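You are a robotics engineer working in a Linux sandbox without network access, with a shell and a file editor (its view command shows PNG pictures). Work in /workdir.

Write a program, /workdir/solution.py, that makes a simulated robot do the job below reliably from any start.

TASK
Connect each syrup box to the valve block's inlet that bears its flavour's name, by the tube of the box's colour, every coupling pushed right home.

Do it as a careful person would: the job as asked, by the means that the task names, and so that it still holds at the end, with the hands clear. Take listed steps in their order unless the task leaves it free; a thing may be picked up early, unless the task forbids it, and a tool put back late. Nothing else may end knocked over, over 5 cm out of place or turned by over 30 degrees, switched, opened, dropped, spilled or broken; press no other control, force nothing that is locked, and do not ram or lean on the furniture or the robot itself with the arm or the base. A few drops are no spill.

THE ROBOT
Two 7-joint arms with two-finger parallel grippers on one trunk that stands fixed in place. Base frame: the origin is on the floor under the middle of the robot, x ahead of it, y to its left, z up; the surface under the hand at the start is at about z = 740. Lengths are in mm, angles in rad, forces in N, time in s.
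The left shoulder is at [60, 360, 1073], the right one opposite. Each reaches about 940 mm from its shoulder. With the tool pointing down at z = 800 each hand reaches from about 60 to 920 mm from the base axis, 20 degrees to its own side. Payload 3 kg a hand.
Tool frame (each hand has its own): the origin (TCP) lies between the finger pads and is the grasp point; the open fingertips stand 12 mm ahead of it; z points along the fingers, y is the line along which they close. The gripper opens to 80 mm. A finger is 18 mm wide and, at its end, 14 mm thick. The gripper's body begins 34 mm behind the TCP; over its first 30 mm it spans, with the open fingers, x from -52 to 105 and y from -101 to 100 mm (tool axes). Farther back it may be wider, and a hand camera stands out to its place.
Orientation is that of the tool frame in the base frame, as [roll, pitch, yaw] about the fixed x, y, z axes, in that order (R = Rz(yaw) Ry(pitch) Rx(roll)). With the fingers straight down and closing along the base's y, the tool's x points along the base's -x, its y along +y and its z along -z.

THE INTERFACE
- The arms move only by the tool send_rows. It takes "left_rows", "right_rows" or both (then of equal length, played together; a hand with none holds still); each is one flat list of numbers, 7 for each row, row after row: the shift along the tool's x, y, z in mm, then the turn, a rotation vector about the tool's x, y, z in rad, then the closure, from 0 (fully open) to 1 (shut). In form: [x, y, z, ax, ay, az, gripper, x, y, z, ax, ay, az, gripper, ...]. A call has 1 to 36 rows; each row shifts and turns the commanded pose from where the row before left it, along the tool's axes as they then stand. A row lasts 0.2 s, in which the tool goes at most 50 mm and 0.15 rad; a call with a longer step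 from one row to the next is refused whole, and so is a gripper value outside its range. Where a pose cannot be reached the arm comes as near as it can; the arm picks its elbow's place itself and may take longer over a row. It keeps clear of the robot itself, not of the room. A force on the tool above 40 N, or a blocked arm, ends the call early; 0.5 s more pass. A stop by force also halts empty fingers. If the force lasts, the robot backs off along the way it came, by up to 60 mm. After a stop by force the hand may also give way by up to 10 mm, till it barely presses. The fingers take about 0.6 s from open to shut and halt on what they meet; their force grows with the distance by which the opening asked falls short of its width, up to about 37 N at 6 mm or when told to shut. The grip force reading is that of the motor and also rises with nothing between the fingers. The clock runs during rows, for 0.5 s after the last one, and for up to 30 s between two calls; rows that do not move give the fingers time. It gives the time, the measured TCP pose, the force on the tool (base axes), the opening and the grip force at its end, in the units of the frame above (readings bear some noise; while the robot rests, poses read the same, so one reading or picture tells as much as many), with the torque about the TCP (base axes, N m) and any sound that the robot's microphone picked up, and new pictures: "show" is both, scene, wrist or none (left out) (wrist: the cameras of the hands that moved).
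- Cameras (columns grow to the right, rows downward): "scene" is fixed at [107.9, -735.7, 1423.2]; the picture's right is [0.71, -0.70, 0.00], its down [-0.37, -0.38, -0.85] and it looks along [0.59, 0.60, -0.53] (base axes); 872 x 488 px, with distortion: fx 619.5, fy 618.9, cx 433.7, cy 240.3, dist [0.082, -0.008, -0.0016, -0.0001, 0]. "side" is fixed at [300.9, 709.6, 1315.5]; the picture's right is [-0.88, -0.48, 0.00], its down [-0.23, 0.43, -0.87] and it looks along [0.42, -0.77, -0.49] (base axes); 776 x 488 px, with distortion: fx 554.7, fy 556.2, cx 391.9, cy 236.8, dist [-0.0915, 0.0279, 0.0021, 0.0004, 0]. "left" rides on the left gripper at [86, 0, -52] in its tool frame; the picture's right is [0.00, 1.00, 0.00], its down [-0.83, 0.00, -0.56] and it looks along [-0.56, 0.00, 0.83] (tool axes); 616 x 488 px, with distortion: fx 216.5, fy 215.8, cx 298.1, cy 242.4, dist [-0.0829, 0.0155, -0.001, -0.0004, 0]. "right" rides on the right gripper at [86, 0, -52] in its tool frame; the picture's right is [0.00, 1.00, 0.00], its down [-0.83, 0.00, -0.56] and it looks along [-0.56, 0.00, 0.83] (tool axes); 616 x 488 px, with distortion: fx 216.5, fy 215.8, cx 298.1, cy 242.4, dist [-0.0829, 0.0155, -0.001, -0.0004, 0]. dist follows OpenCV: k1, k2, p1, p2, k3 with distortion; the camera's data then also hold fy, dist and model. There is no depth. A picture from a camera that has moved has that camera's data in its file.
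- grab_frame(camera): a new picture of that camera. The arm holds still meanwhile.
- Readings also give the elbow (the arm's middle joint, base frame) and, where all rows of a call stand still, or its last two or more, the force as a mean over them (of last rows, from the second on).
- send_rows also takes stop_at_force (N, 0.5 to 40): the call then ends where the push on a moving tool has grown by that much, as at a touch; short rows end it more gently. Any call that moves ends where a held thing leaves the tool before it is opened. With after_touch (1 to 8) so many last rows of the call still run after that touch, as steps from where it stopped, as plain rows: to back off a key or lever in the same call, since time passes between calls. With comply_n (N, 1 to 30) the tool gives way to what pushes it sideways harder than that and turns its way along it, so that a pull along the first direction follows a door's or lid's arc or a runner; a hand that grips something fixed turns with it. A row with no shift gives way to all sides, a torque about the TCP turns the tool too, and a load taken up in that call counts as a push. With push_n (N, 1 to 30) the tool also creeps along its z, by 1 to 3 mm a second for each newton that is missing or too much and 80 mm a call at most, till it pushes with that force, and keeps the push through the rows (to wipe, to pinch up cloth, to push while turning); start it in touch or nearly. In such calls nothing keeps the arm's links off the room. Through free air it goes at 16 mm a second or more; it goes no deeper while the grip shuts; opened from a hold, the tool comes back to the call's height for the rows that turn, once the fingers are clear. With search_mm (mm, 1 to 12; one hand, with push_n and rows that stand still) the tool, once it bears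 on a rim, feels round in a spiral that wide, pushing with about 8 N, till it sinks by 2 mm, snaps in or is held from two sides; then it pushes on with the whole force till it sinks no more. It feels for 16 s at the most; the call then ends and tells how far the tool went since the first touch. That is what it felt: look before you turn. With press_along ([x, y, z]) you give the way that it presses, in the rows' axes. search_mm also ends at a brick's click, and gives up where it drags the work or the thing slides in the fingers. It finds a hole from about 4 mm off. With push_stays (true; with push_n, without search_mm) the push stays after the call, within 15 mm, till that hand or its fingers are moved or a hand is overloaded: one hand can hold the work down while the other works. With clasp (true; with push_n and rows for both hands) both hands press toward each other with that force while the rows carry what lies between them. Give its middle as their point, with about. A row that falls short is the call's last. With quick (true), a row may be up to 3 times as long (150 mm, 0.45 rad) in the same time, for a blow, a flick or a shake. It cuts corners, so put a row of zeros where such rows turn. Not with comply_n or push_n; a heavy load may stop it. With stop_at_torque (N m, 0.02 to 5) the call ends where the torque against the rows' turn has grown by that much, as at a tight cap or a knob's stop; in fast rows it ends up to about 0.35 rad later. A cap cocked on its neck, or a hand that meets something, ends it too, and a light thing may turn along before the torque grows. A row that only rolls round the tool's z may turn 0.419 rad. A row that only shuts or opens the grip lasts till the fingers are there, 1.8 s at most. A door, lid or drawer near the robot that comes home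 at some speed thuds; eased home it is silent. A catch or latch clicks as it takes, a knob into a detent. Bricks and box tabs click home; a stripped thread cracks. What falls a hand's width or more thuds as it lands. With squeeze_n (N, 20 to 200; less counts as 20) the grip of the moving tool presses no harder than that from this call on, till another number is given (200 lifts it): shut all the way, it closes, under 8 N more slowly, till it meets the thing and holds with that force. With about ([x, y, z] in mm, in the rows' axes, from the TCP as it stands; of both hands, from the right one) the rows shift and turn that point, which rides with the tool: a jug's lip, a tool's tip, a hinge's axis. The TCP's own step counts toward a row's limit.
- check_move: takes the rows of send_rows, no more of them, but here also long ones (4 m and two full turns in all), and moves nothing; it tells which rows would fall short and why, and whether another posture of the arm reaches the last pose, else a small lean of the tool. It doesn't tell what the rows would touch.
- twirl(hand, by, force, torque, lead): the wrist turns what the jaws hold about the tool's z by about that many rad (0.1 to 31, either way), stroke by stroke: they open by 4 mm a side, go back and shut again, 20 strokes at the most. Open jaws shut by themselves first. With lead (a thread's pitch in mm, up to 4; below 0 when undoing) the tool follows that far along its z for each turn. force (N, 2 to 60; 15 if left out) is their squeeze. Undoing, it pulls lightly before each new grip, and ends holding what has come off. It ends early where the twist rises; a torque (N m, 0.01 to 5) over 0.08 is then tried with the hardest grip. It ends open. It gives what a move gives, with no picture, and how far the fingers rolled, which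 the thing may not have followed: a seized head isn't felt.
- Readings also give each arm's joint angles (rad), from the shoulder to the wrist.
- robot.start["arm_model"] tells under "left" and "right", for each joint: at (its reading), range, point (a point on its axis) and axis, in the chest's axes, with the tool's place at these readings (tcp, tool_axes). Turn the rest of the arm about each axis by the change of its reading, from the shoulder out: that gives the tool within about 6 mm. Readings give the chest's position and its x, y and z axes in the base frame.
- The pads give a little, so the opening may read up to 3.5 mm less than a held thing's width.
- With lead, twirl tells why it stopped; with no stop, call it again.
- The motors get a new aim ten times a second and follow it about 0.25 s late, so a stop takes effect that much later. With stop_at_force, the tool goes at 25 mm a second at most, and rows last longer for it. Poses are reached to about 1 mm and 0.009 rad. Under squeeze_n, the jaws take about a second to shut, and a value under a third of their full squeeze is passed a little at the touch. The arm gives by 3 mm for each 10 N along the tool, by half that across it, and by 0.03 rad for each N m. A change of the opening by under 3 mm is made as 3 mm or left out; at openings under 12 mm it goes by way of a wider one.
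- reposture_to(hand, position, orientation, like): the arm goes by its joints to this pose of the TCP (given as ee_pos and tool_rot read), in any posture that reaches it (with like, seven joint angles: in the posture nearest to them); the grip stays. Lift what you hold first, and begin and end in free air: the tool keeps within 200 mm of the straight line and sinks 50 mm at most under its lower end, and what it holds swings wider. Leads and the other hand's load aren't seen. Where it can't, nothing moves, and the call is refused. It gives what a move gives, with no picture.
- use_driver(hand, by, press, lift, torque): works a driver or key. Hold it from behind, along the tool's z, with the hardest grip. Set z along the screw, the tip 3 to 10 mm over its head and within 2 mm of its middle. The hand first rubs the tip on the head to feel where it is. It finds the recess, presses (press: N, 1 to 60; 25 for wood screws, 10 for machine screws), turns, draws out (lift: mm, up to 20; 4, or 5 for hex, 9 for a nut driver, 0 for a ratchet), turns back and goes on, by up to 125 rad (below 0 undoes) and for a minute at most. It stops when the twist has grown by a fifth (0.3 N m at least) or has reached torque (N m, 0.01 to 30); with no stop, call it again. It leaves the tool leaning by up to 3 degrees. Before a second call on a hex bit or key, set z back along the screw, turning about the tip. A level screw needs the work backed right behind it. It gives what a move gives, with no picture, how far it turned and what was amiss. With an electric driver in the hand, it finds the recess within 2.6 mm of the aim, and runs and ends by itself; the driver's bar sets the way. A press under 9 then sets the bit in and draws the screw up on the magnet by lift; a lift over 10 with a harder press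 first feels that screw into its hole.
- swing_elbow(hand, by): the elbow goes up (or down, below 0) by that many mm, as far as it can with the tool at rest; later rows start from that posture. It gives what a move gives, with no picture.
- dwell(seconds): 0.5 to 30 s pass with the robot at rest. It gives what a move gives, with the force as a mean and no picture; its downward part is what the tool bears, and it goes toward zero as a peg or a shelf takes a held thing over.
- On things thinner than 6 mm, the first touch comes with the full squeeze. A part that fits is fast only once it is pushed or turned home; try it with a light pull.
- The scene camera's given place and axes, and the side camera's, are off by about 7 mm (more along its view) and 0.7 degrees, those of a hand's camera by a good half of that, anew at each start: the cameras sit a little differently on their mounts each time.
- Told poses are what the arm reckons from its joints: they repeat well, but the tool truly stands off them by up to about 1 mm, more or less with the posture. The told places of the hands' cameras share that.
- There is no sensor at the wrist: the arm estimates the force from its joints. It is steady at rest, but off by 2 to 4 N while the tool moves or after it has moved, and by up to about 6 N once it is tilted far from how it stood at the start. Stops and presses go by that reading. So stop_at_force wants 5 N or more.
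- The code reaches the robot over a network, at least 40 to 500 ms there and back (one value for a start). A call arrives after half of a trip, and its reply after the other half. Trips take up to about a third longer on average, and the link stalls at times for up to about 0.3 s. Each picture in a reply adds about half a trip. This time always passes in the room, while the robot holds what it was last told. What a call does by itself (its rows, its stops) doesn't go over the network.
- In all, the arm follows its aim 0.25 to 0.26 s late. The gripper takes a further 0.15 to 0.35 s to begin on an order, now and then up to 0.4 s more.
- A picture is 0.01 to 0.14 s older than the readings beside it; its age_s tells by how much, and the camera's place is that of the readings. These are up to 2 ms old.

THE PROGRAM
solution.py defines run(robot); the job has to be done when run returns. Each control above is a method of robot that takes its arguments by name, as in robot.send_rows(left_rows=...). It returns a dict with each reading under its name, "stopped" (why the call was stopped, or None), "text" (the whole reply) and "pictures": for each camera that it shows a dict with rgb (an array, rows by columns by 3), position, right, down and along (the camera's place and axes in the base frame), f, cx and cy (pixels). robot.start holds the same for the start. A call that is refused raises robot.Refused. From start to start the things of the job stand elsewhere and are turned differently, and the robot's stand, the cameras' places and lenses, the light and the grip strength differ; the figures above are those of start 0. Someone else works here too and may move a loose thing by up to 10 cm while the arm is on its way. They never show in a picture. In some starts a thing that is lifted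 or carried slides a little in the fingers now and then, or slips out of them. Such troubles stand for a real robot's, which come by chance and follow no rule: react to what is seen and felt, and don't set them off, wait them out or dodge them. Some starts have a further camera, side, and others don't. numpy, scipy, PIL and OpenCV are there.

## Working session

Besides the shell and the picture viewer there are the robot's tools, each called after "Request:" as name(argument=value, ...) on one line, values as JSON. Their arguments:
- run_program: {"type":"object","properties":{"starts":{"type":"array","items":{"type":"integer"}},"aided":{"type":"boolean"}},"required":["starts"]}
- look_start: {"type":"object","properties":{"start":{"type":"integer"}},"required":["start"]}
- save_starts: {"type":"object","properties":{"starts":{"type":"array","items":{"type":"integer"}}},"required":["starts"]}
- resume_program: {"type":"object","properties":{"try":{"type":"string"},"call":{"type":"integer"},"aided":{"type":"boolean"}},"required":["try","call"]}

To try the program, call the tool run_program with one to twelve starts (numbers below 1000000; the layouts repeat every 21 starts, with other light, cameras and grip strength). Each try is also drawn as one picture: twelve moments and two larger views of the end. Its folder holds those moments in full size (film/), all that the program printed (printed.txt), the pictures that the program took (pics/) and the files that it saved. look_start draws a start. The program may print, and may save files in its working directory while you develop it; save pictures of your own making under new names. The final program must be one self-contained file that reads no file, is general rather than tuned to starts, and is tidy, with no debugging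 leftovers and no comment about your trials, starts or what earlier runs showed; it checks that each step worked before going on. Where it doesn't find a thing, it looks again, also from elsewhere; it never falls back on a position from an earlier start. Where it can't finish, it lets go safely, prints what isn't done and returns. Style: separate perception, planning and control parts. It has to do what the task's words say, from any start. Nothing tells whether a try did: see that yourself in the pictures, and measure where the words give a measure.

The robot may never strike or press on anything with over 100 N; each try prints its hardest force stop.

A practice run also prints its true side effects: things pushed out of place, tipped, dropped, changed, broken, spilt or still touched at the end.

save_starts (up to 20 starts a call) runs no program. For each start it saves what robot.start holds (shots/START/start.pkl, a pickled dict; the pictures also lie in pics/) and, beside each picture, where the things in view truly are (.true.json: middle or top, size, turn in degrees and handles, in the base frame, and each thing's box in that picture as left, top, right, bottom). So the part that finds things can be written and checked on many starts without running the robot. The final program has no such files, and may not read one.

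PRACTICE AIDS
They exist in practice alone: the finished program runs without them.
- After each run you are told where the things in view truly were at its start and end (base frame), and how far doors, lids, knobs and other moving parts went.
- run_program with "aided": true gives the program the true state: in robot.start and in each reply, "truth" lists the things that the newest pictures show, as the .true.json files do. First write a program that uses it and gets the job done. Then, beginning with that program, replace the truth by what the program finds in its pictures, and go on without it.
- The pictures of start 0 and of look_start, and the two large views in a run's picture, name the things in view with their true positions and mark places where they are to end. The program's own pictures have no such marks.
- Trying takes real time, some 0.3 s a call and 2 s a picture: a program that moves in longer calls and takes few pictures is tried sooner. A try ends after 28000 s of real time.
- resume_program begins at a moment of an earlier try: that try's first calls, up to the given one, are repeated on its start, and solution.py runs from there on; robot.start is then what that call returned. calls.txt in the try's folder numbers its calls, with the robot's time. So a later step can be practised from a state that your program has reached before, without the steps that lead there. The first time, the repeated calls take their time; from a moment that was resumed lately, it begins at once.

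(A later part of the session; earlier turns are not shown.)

View /workdir/view/a.jpg

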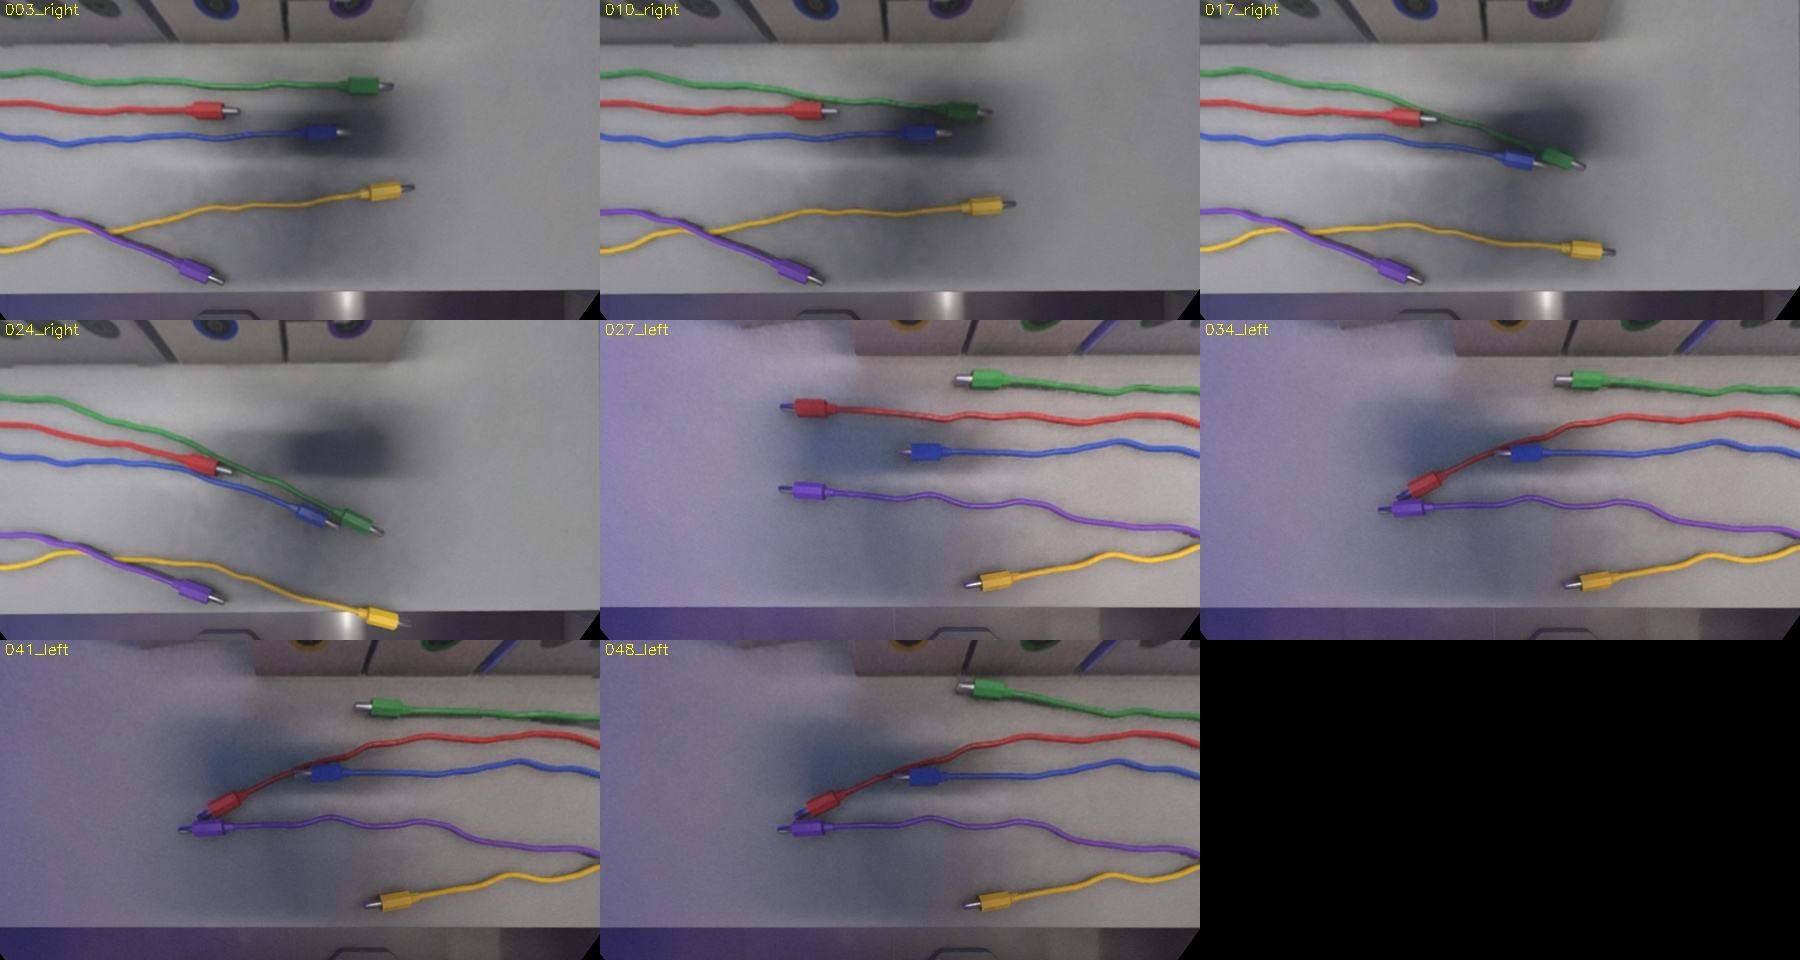

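```bash
cd /workdir; mkdir -p src; cat > src/a_head.py <<'E'
"""Connects each syrup box to the valve inlet of its flavour by the tube of its colour.

Parts: geometry and the model of the things, perception, planning, control, and the job itself.
Lengths are in mm, angles in rad, forces in N, all in the base frame unless said otherwise.
"""
from dataclasses import dataclass, field

import cv2
import numpy as np
from scipy import ndimage
from scipy.optimize import least_squares, linear_sum_assignment, minimize
from scipy.spatial.transform import Rotation

# ---------------------------------------------------------------------------------------------
# Geometry, and the model of the things
# ---------------------------------------------------------------------------------------------

rad = np.radians
UP = np.array([0.0, 0.0, 1.0])
SIDE = {"left": 1, "right": -1}

ROUGH_TABLE_Z = 740.0
PORT_HEIGHT = 52.0                      # a port's axis over the table
RING_RADIUS, INLET_RADIUS = 18.0, 14.5  # a box port's coloured ring, an inlet's dark disc
INLET_PITCH = 42.0
BOX_WIDTH, BOX_DEPTH, BOX_HEIGHT = 105.0, 170.0, 200.0
BLOCK_MARGIN, BLOCK_DEPTH, BLOCK_HEIGHT = 28.0, 130.0, 156.0
NOSE, BODY, RELIEF = 16.0, 30.0, 8.0    # a coupling's parts, from its tip back
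BODY_RADIUS, RELIEF_RADIUS, TUBE_RADIUS = 8.4, 4.8, 3.3
TUBE_LENGTH = 495.0


def unit(v):
    return np.asarray(v, float) / np.linalg.norm(v)


def level(heading):
    """The level unit vector of a heading."""
    return np.array([np.cos(heading), np.sin(heading), 0.0])


def across(heading):
    """The level unit vector to the left of a heading."""
    return np.array([-np.sin(heading), np.cos(heading), 0.0])


def heading_of(v):
    return float(np.arctan2(v[1], v[0]))


def wrap(angle):
    return (angle + np.pi) % (2 * np.pi) - np.pi


def tool_axes(heading, tilt):
    """Fingers down, leaning by tilt toward heading, closing across it, the camera behind."""
    z = np.sin(tilt) * level(heading) - np.cos(tilt) * UP
    y = across(heading)
    return np.column_stack([np.cross(y, z), y, z])

E
cat > src/b_view.py <<'E'

# ---------------------------------------------------------------------------------------------
# Perception: cameras
# ---------------------------------------------------------------------------------------------

class View:
    """A hand camera's picture. Its told pose is corrected by the mount error of that camera."""

    def __init__(self, picture, hand, mounts, opening=0.0):
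        self.hand, self.mounts, self.opening = hand, mounts, opening
        self.rgb = np.asarray(picture["rgb"], np.float32)
        u, _, vt = np.linalg.svd(np.column_stack([picture[k] for k in ("right", "down", "along")]))
        self.told = np.asarray(picture["position"], float), u @ vt
        self.focal = np.array([picture["f"], picture.get("fy", picture["f"])], float)
        self.centre = np.array([picture["cx"], picture["cy"]], float)
        self.dist = np.asarray(picture.get("dist", np.zeros(5)), float)

    def pose(self, mount=None):
        mount = self.mounts[self.hand] if mount is None else mount
        position, axes = self.told
        return position + axes @ mount[:3], axes @ cv2.Rodrigues(mount[3:])[0]

    def _normalised(self, points, mount=None):
        position, axes = self.pose(mount)
        local = (np.asarray(points, float) - position) @ axes
        depth = np.maximum(local[..., 2], 1e-3)
        return np.clip(local[..., 0] / depth, -3, 3), np.clip(local[..., 1] / depth, -3, 3)

    def project(self, points, mount=None):
        x, y = self._normalised(points, mount)
        k1, k2, p1, p2, k3 = self.dist
        r = x * x + y * y
        gain = 1 + r * (k1 + r * (k2 + r * k3))
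        bent = np.stack([x * gain + 2 * p1 * x * y + p2 * (r + 2 * x * x),
                         y * gain + p1 * (r + 2 * y * y) + 2 * p2 * x * y], -1)
        return bent * self.focal + self.centre

    def sees(self, points):
        """Which points lie in the picture and are not hidden by the hand's own body or fingers."""
        x, y = self._normalised(points)
        u, v = np.moveaxis(self.project(points), -1, 0)
        height, width = self.rgb.shape[:2]
        inside = (u > 1) & (u < width - 2) & (v > 1) & (v < height - 2) & (x * x + y * y < 4.5)
        aside = np.abs(x) - self.opening / 200 * (1 + 0.8 * np.maximum(y - 0.3, 0))
        finger = (y > 0.24) & (aside > -0.07) & (aside < 0.17 + 0.62 * np.maximum(y - 0.36, 0))
        return inside & (y < 0.72) & ~finger

    def sample(self, points, image=None):
        """The picture's values (or those of an image of its size) at points in space."""
        image = self.rgb if image is None else image
        uv = self.project(points).astype(np.float32)
        flat = uv.reshape(-1, 2)
        padded = np.resize(flat, (-(-len(flat) // 1024), 1024, 2))
        values = cv2.remap(image, padded, None, cv2.INTER_LINEAR, borderMode=cv2.BORDER_REPLICATE)
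        return values.reshape((-1,) + image.shape[2:])[:len(flat)].reshape(uv.shape[:-1] + image.shape[2:])

    def distance(self, point):
        return float(np.linalg.norm(self.pose()[0] - point))


def grey(rgb):
    return np.log(rgb.mean(-1) + 8.0)


def face_grid(origin, heading, rightward, upward):
    """Points on an upright face that is looked at along heading, as rows from the top down."""
    return (origin - np.asarray(rightward)[None, :, None] * across(heading)
            + np.asarray(upward)[::-1, None, None] * UP)

E
cat > src/c_ports.py <<'E'

# ---------------------------------------------------------------------------------------------
# Perception: the ports of the boxes and of the valve block
# ---------------------------------------------------------------------------------------------

@dataclass(eq=False)
class Port:
    centre: np.ndarray          # the middle of the hole, on the face
    on_box: bool
    heading: float = 0.0        # the way in which a coupling goes in
    colour: np.ndarray = None
    plugged: bool = False


def circle(radii, count, heading=0.0):
    """Offsets on an upright face, as an array of angles by radii by 3."""
    angles = np.arange(count) * 2 * np.pi / count
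    spokes = np.cos(angles)[:, None] * across(heading) + np.sin(angles)[:, None] * UP
    return spokes[:, None, :] * np.asarray(radii, float)[None, :, None]


def spot_discs(view, port_z, x_range, y_range):
    """Rough places of dark discs of a port's size, at a port's height, in one view."""
    xs, ys = np.arange(*x_range, 2.0), np.arange(*y_range, 2.0)
    grid = np.stack([*np.meshgrid(xs, ys, indexing="ij"), np.full((len(xs), len(ys)), port_z)], -1)
    points = grid[:, :, None, None, :] + circle([8.0, 10.5, 20.5], 12)
    shades = view.sample(points, grey(view.rgb))
    contrast = np.sort(shades[..., 2] - shades[..., :2].max(-1), axis=-1)
    score = np.where(view.sees(points[..., 2, :]).all(-1), contrast[..., 1], 0.0)
    score = ndimage.gaussian_filter(score, 1.0)
    peaks = (score == ndimage.maximum_filter(score, (21, 13))) & (score > 0.06)
    return list(grid[peaks])


def fit_disc(view, guess, heading, on_box):
    """The pixel of a port's middle, from the outline of its ring or disc; None if not there."""
    radius = RING_RADIUS if on_box else INLET_RADIUS
    count, centre = 48, np.array(guess, float)
    angles = np.arange(count) * 2 * np.pi / count
    model = np.column_stack([np.cos(angles), np.sin(angles), np.ones(count),
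                             np.cos(2 * angles), np.sin(2 * angles)])
    for reach in (5.0, 4.0, 3.0, 3.0):
        radii = radius + np.arange(-reach, reach + 0.1, 0.25)
        points = centre + circle(radii, count, heading)
        shades = np.log(view.sample(points) + 8.0)
        slope = ndimage.gaussian_filter1d(shades, 2.5, axis=1, order=1, mode="nearest")
        slope = slope[np.arange(count), :, shades.min(1).argmin(-1)] if on_box else slope.mean(-1)
        best = slope.argmax(1)
        near = np.abs(np.arange(len(radii)) - best[:, None]) <= 4
        weight = np.maximum(slope - 0.5 * slope.max(1, keepdims=True), 0) * near + 1e-12
        edge = (weight * radii).sum(1) / weight.sum(1)
        usable = view.sees(points[:, -1]) & (slope.max(1) > 0.004)
        if usable.mean() < 0.8:
            return None
        trust = usable.astype(float)
        for _ in range(5):
            fit = np.linalg.lstsq(model * trust[:, None], edge * trust, rcond=None)[0]
            miss = edge - model @ fit
            trust = usable / np.sqrt(1 + (miss / 0.4) ** 2)
        centre = centre + fit[0] * across(heading) + fit[1] * UP
    round_enough = (usable & (np.abs(miss) < 0.6)).mean() > 0.72 and np.hypot(*fit[3:]) < 2.5
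    if not round_enough or abs(fit[2] - radius) > 0.14 * radius or np.hypot(*fit[:2]) > 0.5:
        return None
    return view.project(centre), centre


def ring_colour(view, centre, heading=0.0):
    """The colour round a port's dark middle, as a share of the face's own white."""
    ring, face = np.median(view.sample(centre + circle([15.3, 21.5], 24, heading)), axis=0)
    return (ring + 4.0) / (face + 4.0)


def is_ringed(view, centre):
    """Whether a disc is lighter or more coloured toward its rim, as a box's port is."""
    inner, rim = np.log(np.median(view.sample(centre + circle([8.5, 15.3], 24)), axis=0) + 8.0)
    return np.ptp(rim - inner) > 0.35


def find_ports(views, port_z):
    """Rough ports that at least two views agree on, from left to right."""
    groups = []
    for view in views:
        x, y = view.pose()[0][:2]
        for spot in spot_discs(view, port_z, (x + 100, x + 330), (y - 330, y + 330)):
            on_box = bool(is_ringed(view, spot))
            found = fit_disc(view, spot, 0.0, on_box)
            if found is None:
                continue
            eye = view.pose()[0]
            place = eye + (found[1] - eye) * (port_z - eye[2]) / (found[1][2] - eye[2])
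            for kind, places in groups:
                if kind == on_box and (np.abs(places[0] - place)[:2] < (30, 18)).all():
                    places.append(place)
                    break
            else:
                groups.append((on_box, [place]))
    ports = [Port(np.median(places, axis=0), kind) for kind, places in groups if len(places) > 1]
    return sorted(ports, key=lambda port: -port.centre[1])


def sightings(views, port):
    """The (view, pixel) pairs in which a port is found near where it is expected."""
    pairs = []
    for view in views:
        facing = unit(port.centre - view.pose()[0]) @ level(port.heading)
        if facing > 0.45 and view.distance(port.centre) < 400:
            found = fit_disc(view, port.centre, port.heading, port.on_box)
            if found is not None:
                pairs.append((view, found[0]))
    return pairs


def calibrate(views, ports, mounts):
    """Adjusts the cameras' mount errors and the ports' places together. Gives the pixel error."""
    hands = sorted(mounts)
    seen = [(i, view, pixel) for i, port in enumerate(ports) for view, pixel in sightings(views, port)]
    groups = [(view, [i for i, v, _ in seen if v is view], np.array([p for _, v, p in seen if v is view]))
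              for view in views if any(v is view for _, v, _ in seen)]
    guess = np.array([port.centre for port in ports])

    def misses(x):
        errors, centres = x[:12].reshape(2, 6), x[12:12 + guess.size].reshape(-1, 3)
        shifts = x[12 + guess.size:].reshape(-1, 3)
        pixels = [(view.project(centres[index] - shift, errors[hands.index(view.hand)]) - found).ravel() / 0.2
                  for (view, index, found), shift in zip(groups, shifts)]
        priors = [(errors / [4, 4, 4, 0.008, 0.008, 0.008]).ravel(), shifts.ravel() / 0.35,
                  (centres - guess).ravel() / 30, (centres[:, 2] - centres[:, 2].mean()) / 0.3]
        return np.concatenate(pixels + priors)

    start = np.concatenate([mounts[hand] for hand in hands] + [guess.ravel(), np.zeros(3 * len(groups))])
    scale = np.ones(len(start))
    scale[[3, 4, 5, 9, 10, 11]] = 0.003
    x = least_squares(misses, start, loss="soft_l1", f_scale=2.0, x_scale=scale, max_nfev=25).x
    for hand, error in zip(hands, x[:12].reshape(2, 6)):
        mounts[hand] = error
    for port, centre in zip(ports, x[12:12 + guess.size].reshape(-1, 3)):
        port.centre = centre
    return 0.2 * float(np.sqrt(np.mean(misses(x)[:2 * len(seen)] ** 2)))


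def face_heading(views, port):
    """The heading of a box's front: the one at which its print looks alike from all views."""
    views = [view for view in views if view.distance(port.centre) < 380
             and unit(port.centre - view.pose()[0]) @ level(port.heading) > 0.4]

    def likeness(heading):
        grid = face_grid(port.centre, heading, np.arange(-48.0, 49), np.arange(20.0, 144))
        prints, masks = [], []
        for view in views:
            shade = view.sample(grid, grey(view.rgb))
            prints.append(cv2.GaussianBlur(shade, (0, 0), 1.0) - cv2.GaussianBlur(shade, (0, 0), 4.0))
            masks.append(ndimage.minimum_filter(view.sees(grid), 9))
        total = 0.0
        for i in range(len(views)):
            for j in range(i):
                both = masks[i] & masks[j]
                a, b = prints[i][both], prints[j][both]
                total += both.mean() * (a @ b) / (np.linalg.norm(a) * np.linalg.norm(b) + 1e-9)
        return total

    best = port.heading
    for span, step in ((42, 3.0), (2.5, 0.5)):
        best = max(best + rad(np.arange(-span, span + 0.1, step)), key=likeness)
    return float(best)

E
cat > build.sh <<'E'
#!/bin/bash
cd /workdir; cat src/[a-y]_*.py > lib.py
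E
chmod +x build.sh; ./build.sh; cat > t_ports.py <<'E'
from lib import *
import pickle,sys,time
np.set_printoptions(precision=1,suppress=True,linewidth=200)
def load(s):
    D=pickle.load(open(f'runs/009_start{s}/survey.pkl','rb'))
    mounts={'left':np.zeros(6),'right':np.zeros(6)}
    return D,mounts,[View(d['pic'],d['hand'],mounts) for d in D]
if __name__=='__main__':
  for s in map(int,sys.argv[1:]):
    D,mounts,V=load(s); t=time.time()
    ports=find_ports([V[i] for i in (1,2,3,4,8,9,10,11)],792); t1=time.time()
    print('==',s,len(ports),''.join('B' if p.on_box else 'i' for p in ports))
    for k in range(2):
        e=calibrate(V,ports,mounts)
        for p in ports:
            if p.on_box: p.heading=face_heading(V,p)
    e=calibrate(V,ports,mounts)
    print(' err %.2f'%e,[(m[:3],np.degrees(m[3:]).round(2).tolist()) for m in mounts.values()],'t %.1f %.1f'%(t1-t,time.time()-t1))
    print(' ',' '.join('%s%.1f/%d'%(p.centre,np.degrees(p.heading),len(sightings(V,p))) for p in ports))
    pickle.dump((mounts,ports),open(f'view/cal{s}.pkl','wb'))
E
python3 t_ports.py 0 6 12 16 18 28 45 62
```

```text
== 0 10 BBBiiiiiBB
 err 0.06 [(array([-2.8, -3.3, -4.3]), [-0.72, 0.23, -0.12]), (array([-1.1,  3.3, -8.8]), [-0.02, 0.05, -0.33])] t 1.3 18.6
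  [834.7 306.7 793. ]1.5/5 [794.8 191.4 792.9]0.0/7 [795.   81.5 792.8]0.0/8 [794.9 -14.6 792.8]0.0/10 [794.8 -56.6 792.9]0.0/10 [794.9 -98.7 792.8]0.0/9 [ 794.8 -140.7  792.8]0.0/8 [ 794.9 -182.8  792.8]0.0/9 [ 794.8 -278.8  792.8]0.0/7 [ 823.3 -392.   792.8]-4.5/5
== 6 9 BBiiiiiBB
 err 0.05 [(array([-0.7, -1.5,  0.5]), [-0.07, 0.14, -0.37]), (array([ 0.7, -3.4, -1.3]), [-0.02, 0.07, -0.33])] t 1.3 16.4
  [795.5 290.7 792.1]-0.5/6 [795.4 180.7 792.2]-0.5/6 [795.5  84.7 792.3]0.0/8 [795.5  42.7 792.3]0.0/8 [795.6   0.6 792.3]0.0/10 [795.7 -41.5 792.3]0.0/10 [795.7 -83.5 792.3]0.0/10 [ 795.8 -179.7  792.4]0.0/9 [ 800.3 -293.   792.4]-5.5/5
== 12 9 BBiiiiiBB
 err 0.07 [(array([ 1.7, -2.3, -0.4]), [-0.13, -0.09, 0.15]), (array([-0.9,  3.9, -6.1]), [0.08, -0.18, 0.47])] t 1.2 15.1
  [796.4 241.1 792.9]0.0/6 [796.1 130.9 793. ]0.0/6 [796.2  34.8 793. ]0.0/8 [796.2  -7.3 793. ]0.0/10 [796.2 -49.4 793. ]0.0/9 [796.2 -91.5 793. ]0.0/9 [ 796.2 -133.5  793. ]0.0/8 [ 796.2 -229.6  793. ]0.0/8 [ 806.6 -349.4  792.9]-3.5/6
== 16 10 BBBiiiiiBB
 err 0.06 [(array([ 2.8, -5. , -5.1]), [0.1, 0.62, -0.36]), (array([ 1. ,  0.9, -1.8]), [-0.1, 0.29, 0.04])] t 1.2 16.6
  [795.7 350.6 792.6]-0.5/5 [795.7 240.5 792.5]0.0/5 [795.5 130.3 792.6]0.0/6 [795.4  34.2 792.6]0.0/8 [795.5  -7.9 792.6]0.0/10 [795.5 -50.  792.5]0.0/10 [795.4 -92.1 792.5]0.0/9 [ 795.4 -134.2  792.5]0.0/8 [ 795.3 -230.4  792.5]0.0/8 [ 793.2 -346.8  792.4]-4.0/6
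== 18 10 BBBiiiiiiB
 err 0.10 [(array([-0.1,  1.3,  0.5]), [0.08, 0.05, -0.43]), (array([-0.5,  5.8, -5.5]), [-0.07, 0.17, 0.4])] t 1.1 16.2
  [796.  251.4 791.8]1.0/6 [796.2 140.8 791.8]0.0/6 [796.2  30.5 791.9]0.0/8 [795.9 -65.9 792.1]0.0/10 [795.9 -65.9 792.1]0.0/10 [ 795.9 -108.1  792.1]0.0/8 [ 795.8 -150.2  792.1]0.0/8 [ 795.8 -192.4  792.1]0.0/9 [ 795.7 -234.5  792.2]0.0/7 [ 795.  -330.5  792.6]0.5/5
== 28 9 BBiiiiiBB
 err 0.05 [(array([-4. , -0. ,  0.8]), [0.07, 0.05, -0.01]), (array([2.3, 4.1, 0.9]), [-0.17, -0.06, 0.47])] t 1.2 15.6
  [795.4 240.  792.4]0.0/5 [795.3 129.9 792.4]0.0/6 [795.3  33.9 792.4]0.0/9 [795.3  -8.1 792.4]0.0/10 [795.2 -50.  792.4]0.0/9 [795.1 -92.  792.5]0.0/10 [ 795.  -134.   792.5]0.0/8 [ 795.  -229.8  792.5]0.0/8 [ 795.  -339.6  792.5]0.0/5
== 45 9 BBiiiiiBB
 err 0.06 [(array([ 4.5, -3.9, -4.1]), [-0.35, 0.32, -0.31]), (array([-0.4,  0.1, -7.1]), [0.12, -0.36, 0.07])] t 1.1 13.5
  [795.  239.7 792.7]0.0/6 [794.7 129.8 792.8]0.0/6 [794.7  33.9 792.9]0.0/8 [794.6  -8.1 792.9]0.0/10 [794.7 -50.1 792.9]0.0/10 [794.6 -92.  793. ]0.0/9 [ 794.5 -134.   793. ]0.0/8 [ 794.5 -229.9  793. ]0.0/8 [ 794.6 -339.7  793.1]0.0/6
== 62 8 BBiiiiiB
 err 0.18 [(array([ 1.9,  1.2, -1.8]), [0.22, -0.4, -0.1]), (array([ 3.3,  1.6, -2.4]), [-0.01, 0.58, -0.3])] t 1.1 11.9
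  [795.4 137.5 793.3]0.0/6 [794.6  28.1 793.8]-0.5/9 [794.7 -66.9 793.9]0.0/10 [ 794.9 -108.7  793.8]0.0/8 [ 794.9 -150.5  793.7]0.0/8 [ 794.9 -192.4  793.7]0.0/9 [ 794.9 -234.2  793.8]0.0/7 [ 794.  -329.6  794.5]0.5/6
```

```bash
cd /workdir && ls && cat base.py && cat src/a_head.py src/b_view.py && cat build.sh
```

```text
__pycache__
base.py
build.sh
camu.py
lib.py
pics
runs
sheet.py
shots
solution.py
src
start0
t_ports.py
tops.py
view
import numpy as np, time, pickle, os, json
from scipy.spatial.transform import Rotation as Rot
np.set_printoptions(precision=2,suppress=True,linewidth=200)
def tool_rot(heading,tilt):
    h=np.array([np.cos(heading),np.sin(heading),0]); up=np.array([0,0,1.])
    z=np.sin(tilt)*h-np.cos(tilt)*up
    y=np.cross(up,h)
    return np.column_stack([np.cross(y,z),y,z])
class Rig:
    def __init__(s,robot):
        s.r=robot; s.last=robot.start; s.grip={h:1.0 if robot.start[h+'_grasp_force']>10 else max(0,1-robot.start[h+'_gripper_width']/80) for h in('left','right')}; s.n=0
        s.cmd={h:s.pose(h) for h in ('left','right')}
    def pose(s,h):
        return np.array(s.last[h+'_ee_pos']),Rot.from_euler('xyz',s.last[h+'_tool_rot']).as_matrix()
    def rows(s,h,way,step=40,turn=0.12,grip=None):
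        p,R=s.cmd[h]; g=s.grip[h] if grip is None else grip; out=[]
        for q,Q in way:
            q=np.array(q,float); Q=R if Q is None else Q
            rv=Rot.from_matrix(R.T@Q).as_rotvec()
            n=int(max(1,np.ceil(np.linalg.norm(q-p)/step),np.ceil(np.linalg.norm(rv)/turn)))
            d=(q-p)/n
            for i in range(n):
                out.append([*(R.T@d),*(rv/n),g]); R=R@Rot.from_rotvec(rv/n).as_matrix()
            p=q
        return out
    def send(s,h,rows,show='none',**kw):
        for i in range(0,len(rows),36):
            s.last=s.r.send_rows(**{h+'_rows':[float(v) for r in rows[i:i+36] for v in r]},show=show if i+36>=len(rows) else 'none',**kw)
            s.grip[h]=rows[i:i+36][-1][6]
            p,R=s.cmd[h]
            for r in rows[i:i+36]: p=p+R@np.array(r[:3]); R=R@Rot.from_rotvec(r[3:6]).as_matrix()
            s.cmd[h]=(p,R)
            if s.last['stopped'] or 'push_n' in kw or 'comply_n' in kw: s.cmd[h]=(s.pose(h)[0],R)
            if s.last['stopped']: break
        return s.last
    def move(s,h,way,step=40,turn=0.12,grip=None,**kw):
        r=s.send(h,s.rows(h,way,step,turn,grip),**kw); s.rep(h,'move->%s'%np.array(way[-1][0])); return r
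    def setgrip(s,h,g,**kw):
        r=s.send(h,[[0]*6+[g]],**kw); s.rep(h,'grip'); return r
    def rep(s,h,tag=''):
        r=s.last
        ex=[l[:400] for l in r['text'].split('\n') if not l.startswith(('left_','right_','time','chest','left joints','right joints'))]
        print(f"t={r['time']:.1f} {h[0]} {tag} pos",r[h+'_ee_pos'],'F',r[h+'_ft_force'],'M',r[h+'_moment'],'w',r[h+'_gripper_width'],r[h+'_grasp_force'],ex or '')
    def truth(s,*words,cam='scene'):
        T=s.r.grab_frame(camera=cam)['truth']
        for t in T:
            if any(w in t['name'] for w in words): print('   T',t['name'],t['centre'],t.get('tilt'),t.get('corners',[0]*3)[::2] if 'tube' in t['name'] else t.get('yaw'))
        return T
    def shot(s,cam):
        r=s.r.grab_frame(camera=cam); s.n+=1
        pickle.dump({'reply':r,'last':s.last},open(f'shot{s.n:03d}_{cam}.pkl','wb'))
        return r
"""Connects each syrup box to the valve inlet of its flavour by the tube of its colour.

Parts: geometry and the model of the things, perception, planning, control, and the job itself.
Lengths are in mm, angles in rad, forces in N, all in the base frame unless said otherwise.
"""
from dataclasses import dataclass, field

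import cv2
import numpy as np
from scipy import ndimage
from scipy.optimize import least_squares, linear_sum_assignment, minimize
from scipy.spatial.transform import Rotation

# ---------------------------------------------------------------------------------------------
# Geometry, and the model of the things
# ---------------------------------------------------------------------------------------------

rad = np.radians
UP = np.array([0.0, 0.0, 1.0])
SIDE = {"left": 1, "right": -1}

ROUGH_TABLE_Z = 740.0
PORT_HEIGHT = 52.0                      # a port's axis over the table
RING_RADIUS, INLET_RADIUS = 18.0, 14.5  # a box port's coloured ring, an inlet's dark disc
INLET_PITCH = 42.0
BOX_WIDTH, BOX_DEPTH, BOX_HEIGHT = 105.0, 170.0, 200.0
BLOCK_MARGIN, BLOCK_DEPTH, BLOCK_HEIGHT = 28.0, 130.0, 156.0
NOSE, BODY, RELIEF = 16.0, 30.0, 8.0    # a coupling's parts, from its tip back
BODY_RADIUS, RELIEF_RADIUS, TUBE_RADIUS = 8.4, 4.8, 3.3
TUBE_LENGTH = 495.0


def unit(v):
    return np.asarray(v, float) / np.linalg.norm(v)


def level(heading):
    """The level unit vector of a heading."""
    return np.array([np.cos(heading), np.sin(heading), 0.0])


def across(heading):
    """The level unit vector to the left of a heading."""
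    return np.array([-np.sin(heading), np.cos(heading), 0.0])


def heading_of(v):
    return float(np.arctan2(v[1], v[0]))


def wrap(angle):
    return (angle + np.pi) % (2 * np.pi) - np.pi


def tool_axes(heading, tilt):
    """Fingers down, leaning by tilt toward heading, closing across it, the camera behind."""
    z = np.sin(tilt) * level(heading) - np.cos(tilt) * UP
    y = across(heading)
    return np.column_stack([np.cross(y, z), y, z])


# ---------------------------------------------------------------------------------------------
# Perception: cameras
# ---------------------------------------------------------------------------------------------

class View:
    """A hand camera's picture. Its told pose is corrected by the mount error of that camera."""

    def __init__(self, picture, hand, mounts, opening=0.0):
        self.hand, self.mounts, self.opening = hand, mounts, opening
        self.rgb = np.asarray(picture["rgb"], np.float32)
        u, _, vt = np.linalg.svd(np.column_stack([picture[k] for k in ("right", "down", "along")]))
        self.told = np.asarray(picture["position"], float), u @ vt
        self.focal = np.array([picture["f"], picture.get("fy", picture["f"])], float)
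        self.centre = np.array([picture["cx"], picture["cy"]], float)
        self.dist = np.asarray(picture.get("dist", np.zeros(5)), float)

    def pose(self, mount=None):
        mount = self.mounts[self.hand] if mount is None else mount
        position, axes = self.told
        return position + axes @ mount[:3], axes @ cv2.Rodrigues(mount[3:])[0]

    def _normalised(self, points, mount=None):
        position, axes = self.pose(mount)
        local = (np.asarray(points, float) - position) @ axes
        depth = np.maximum(local[..., 2], 1e-3)
        return np.clip(local[..., 0] / depth, -3, 3), np.clip(local[..., 1] / depth, -3, 3)

    def project(self, points, mount=None):
        x, y = self._normalised(points, mount)
        k1, k2, p1, p2, k3 = self.dist
        r = x * x + y * y
        gain = 1 + r * (k1 + r * (k2 + r * k3))
        bent = np.stack([x * gain + 2 * p1 * x * y + p2 * (r + 2 * x * x),
                         y * gain + p1 * (r + 2 * y * y) + 2 * p2 * x * y], -1)
        return bent * self.focal + self.centre

    def sees(self, points):
        """Which points lie in the picture and are not hidden by the hand's own body or fingers."""
        x, y = self._normalised(points)
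        u, v = np.moveaxis(self.project(points), -1, 0)
        height, width = self.rgb.shape[:2]
        inside = (u > 1) & (u < width - 2) & (v > 1) & (v < height - 2) & (x * x + y * y < 4.5)
        aside = np.abs(x) - self.opening / 200 * (1 + 0.8 * np.maximum(y - 0.3, 0))
        finger = (y > 0.24) & (aside > -0.07) & (aside < 0.17 + 0.62 * np.maximum(y - 0.36, 0))
        return inside & (y < 0.72) & ~finger

    def sample(self, points, image=None):
        """The picture's values (or those of an image of its size) at points in space."""
        image = self.rgb if image is None else image
        uv = self.project(points).astype(np.float32)
        flat = uv.reshape(-1, 2)
        padded = np.resize(flat, (-(-len(flat) // 1024), 1024, 2))
        values = cv2.remap(image, padded, None, cv2.INTER_LINEAR, borderMode=cv2.BORDER_REPLICATE)
        return values.reshape((-1,) + image.shape[2:])[:len(flat)].reshape(uv.shape[:-1] + image.shape[2:])

    def distance(self, point):
        return float(np.linalg.norm(self.pose()[0] - point))


def grey(rgb):
    return np.log(rgb.mean(-1) + 8.0)


def face_grid(origin, heading, rightward, upward):
    """Points on an upright face that is looked at along heading, as rows from the top down."""
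    return (origin - np.asarray(rightward)[None, :, None] * across(heading)
            + np.asarray(upward)[::-1, None, None] * UP)

#!/bin/bash
cd /workdir; cat src/[a-y]_*.py > lib.py
```

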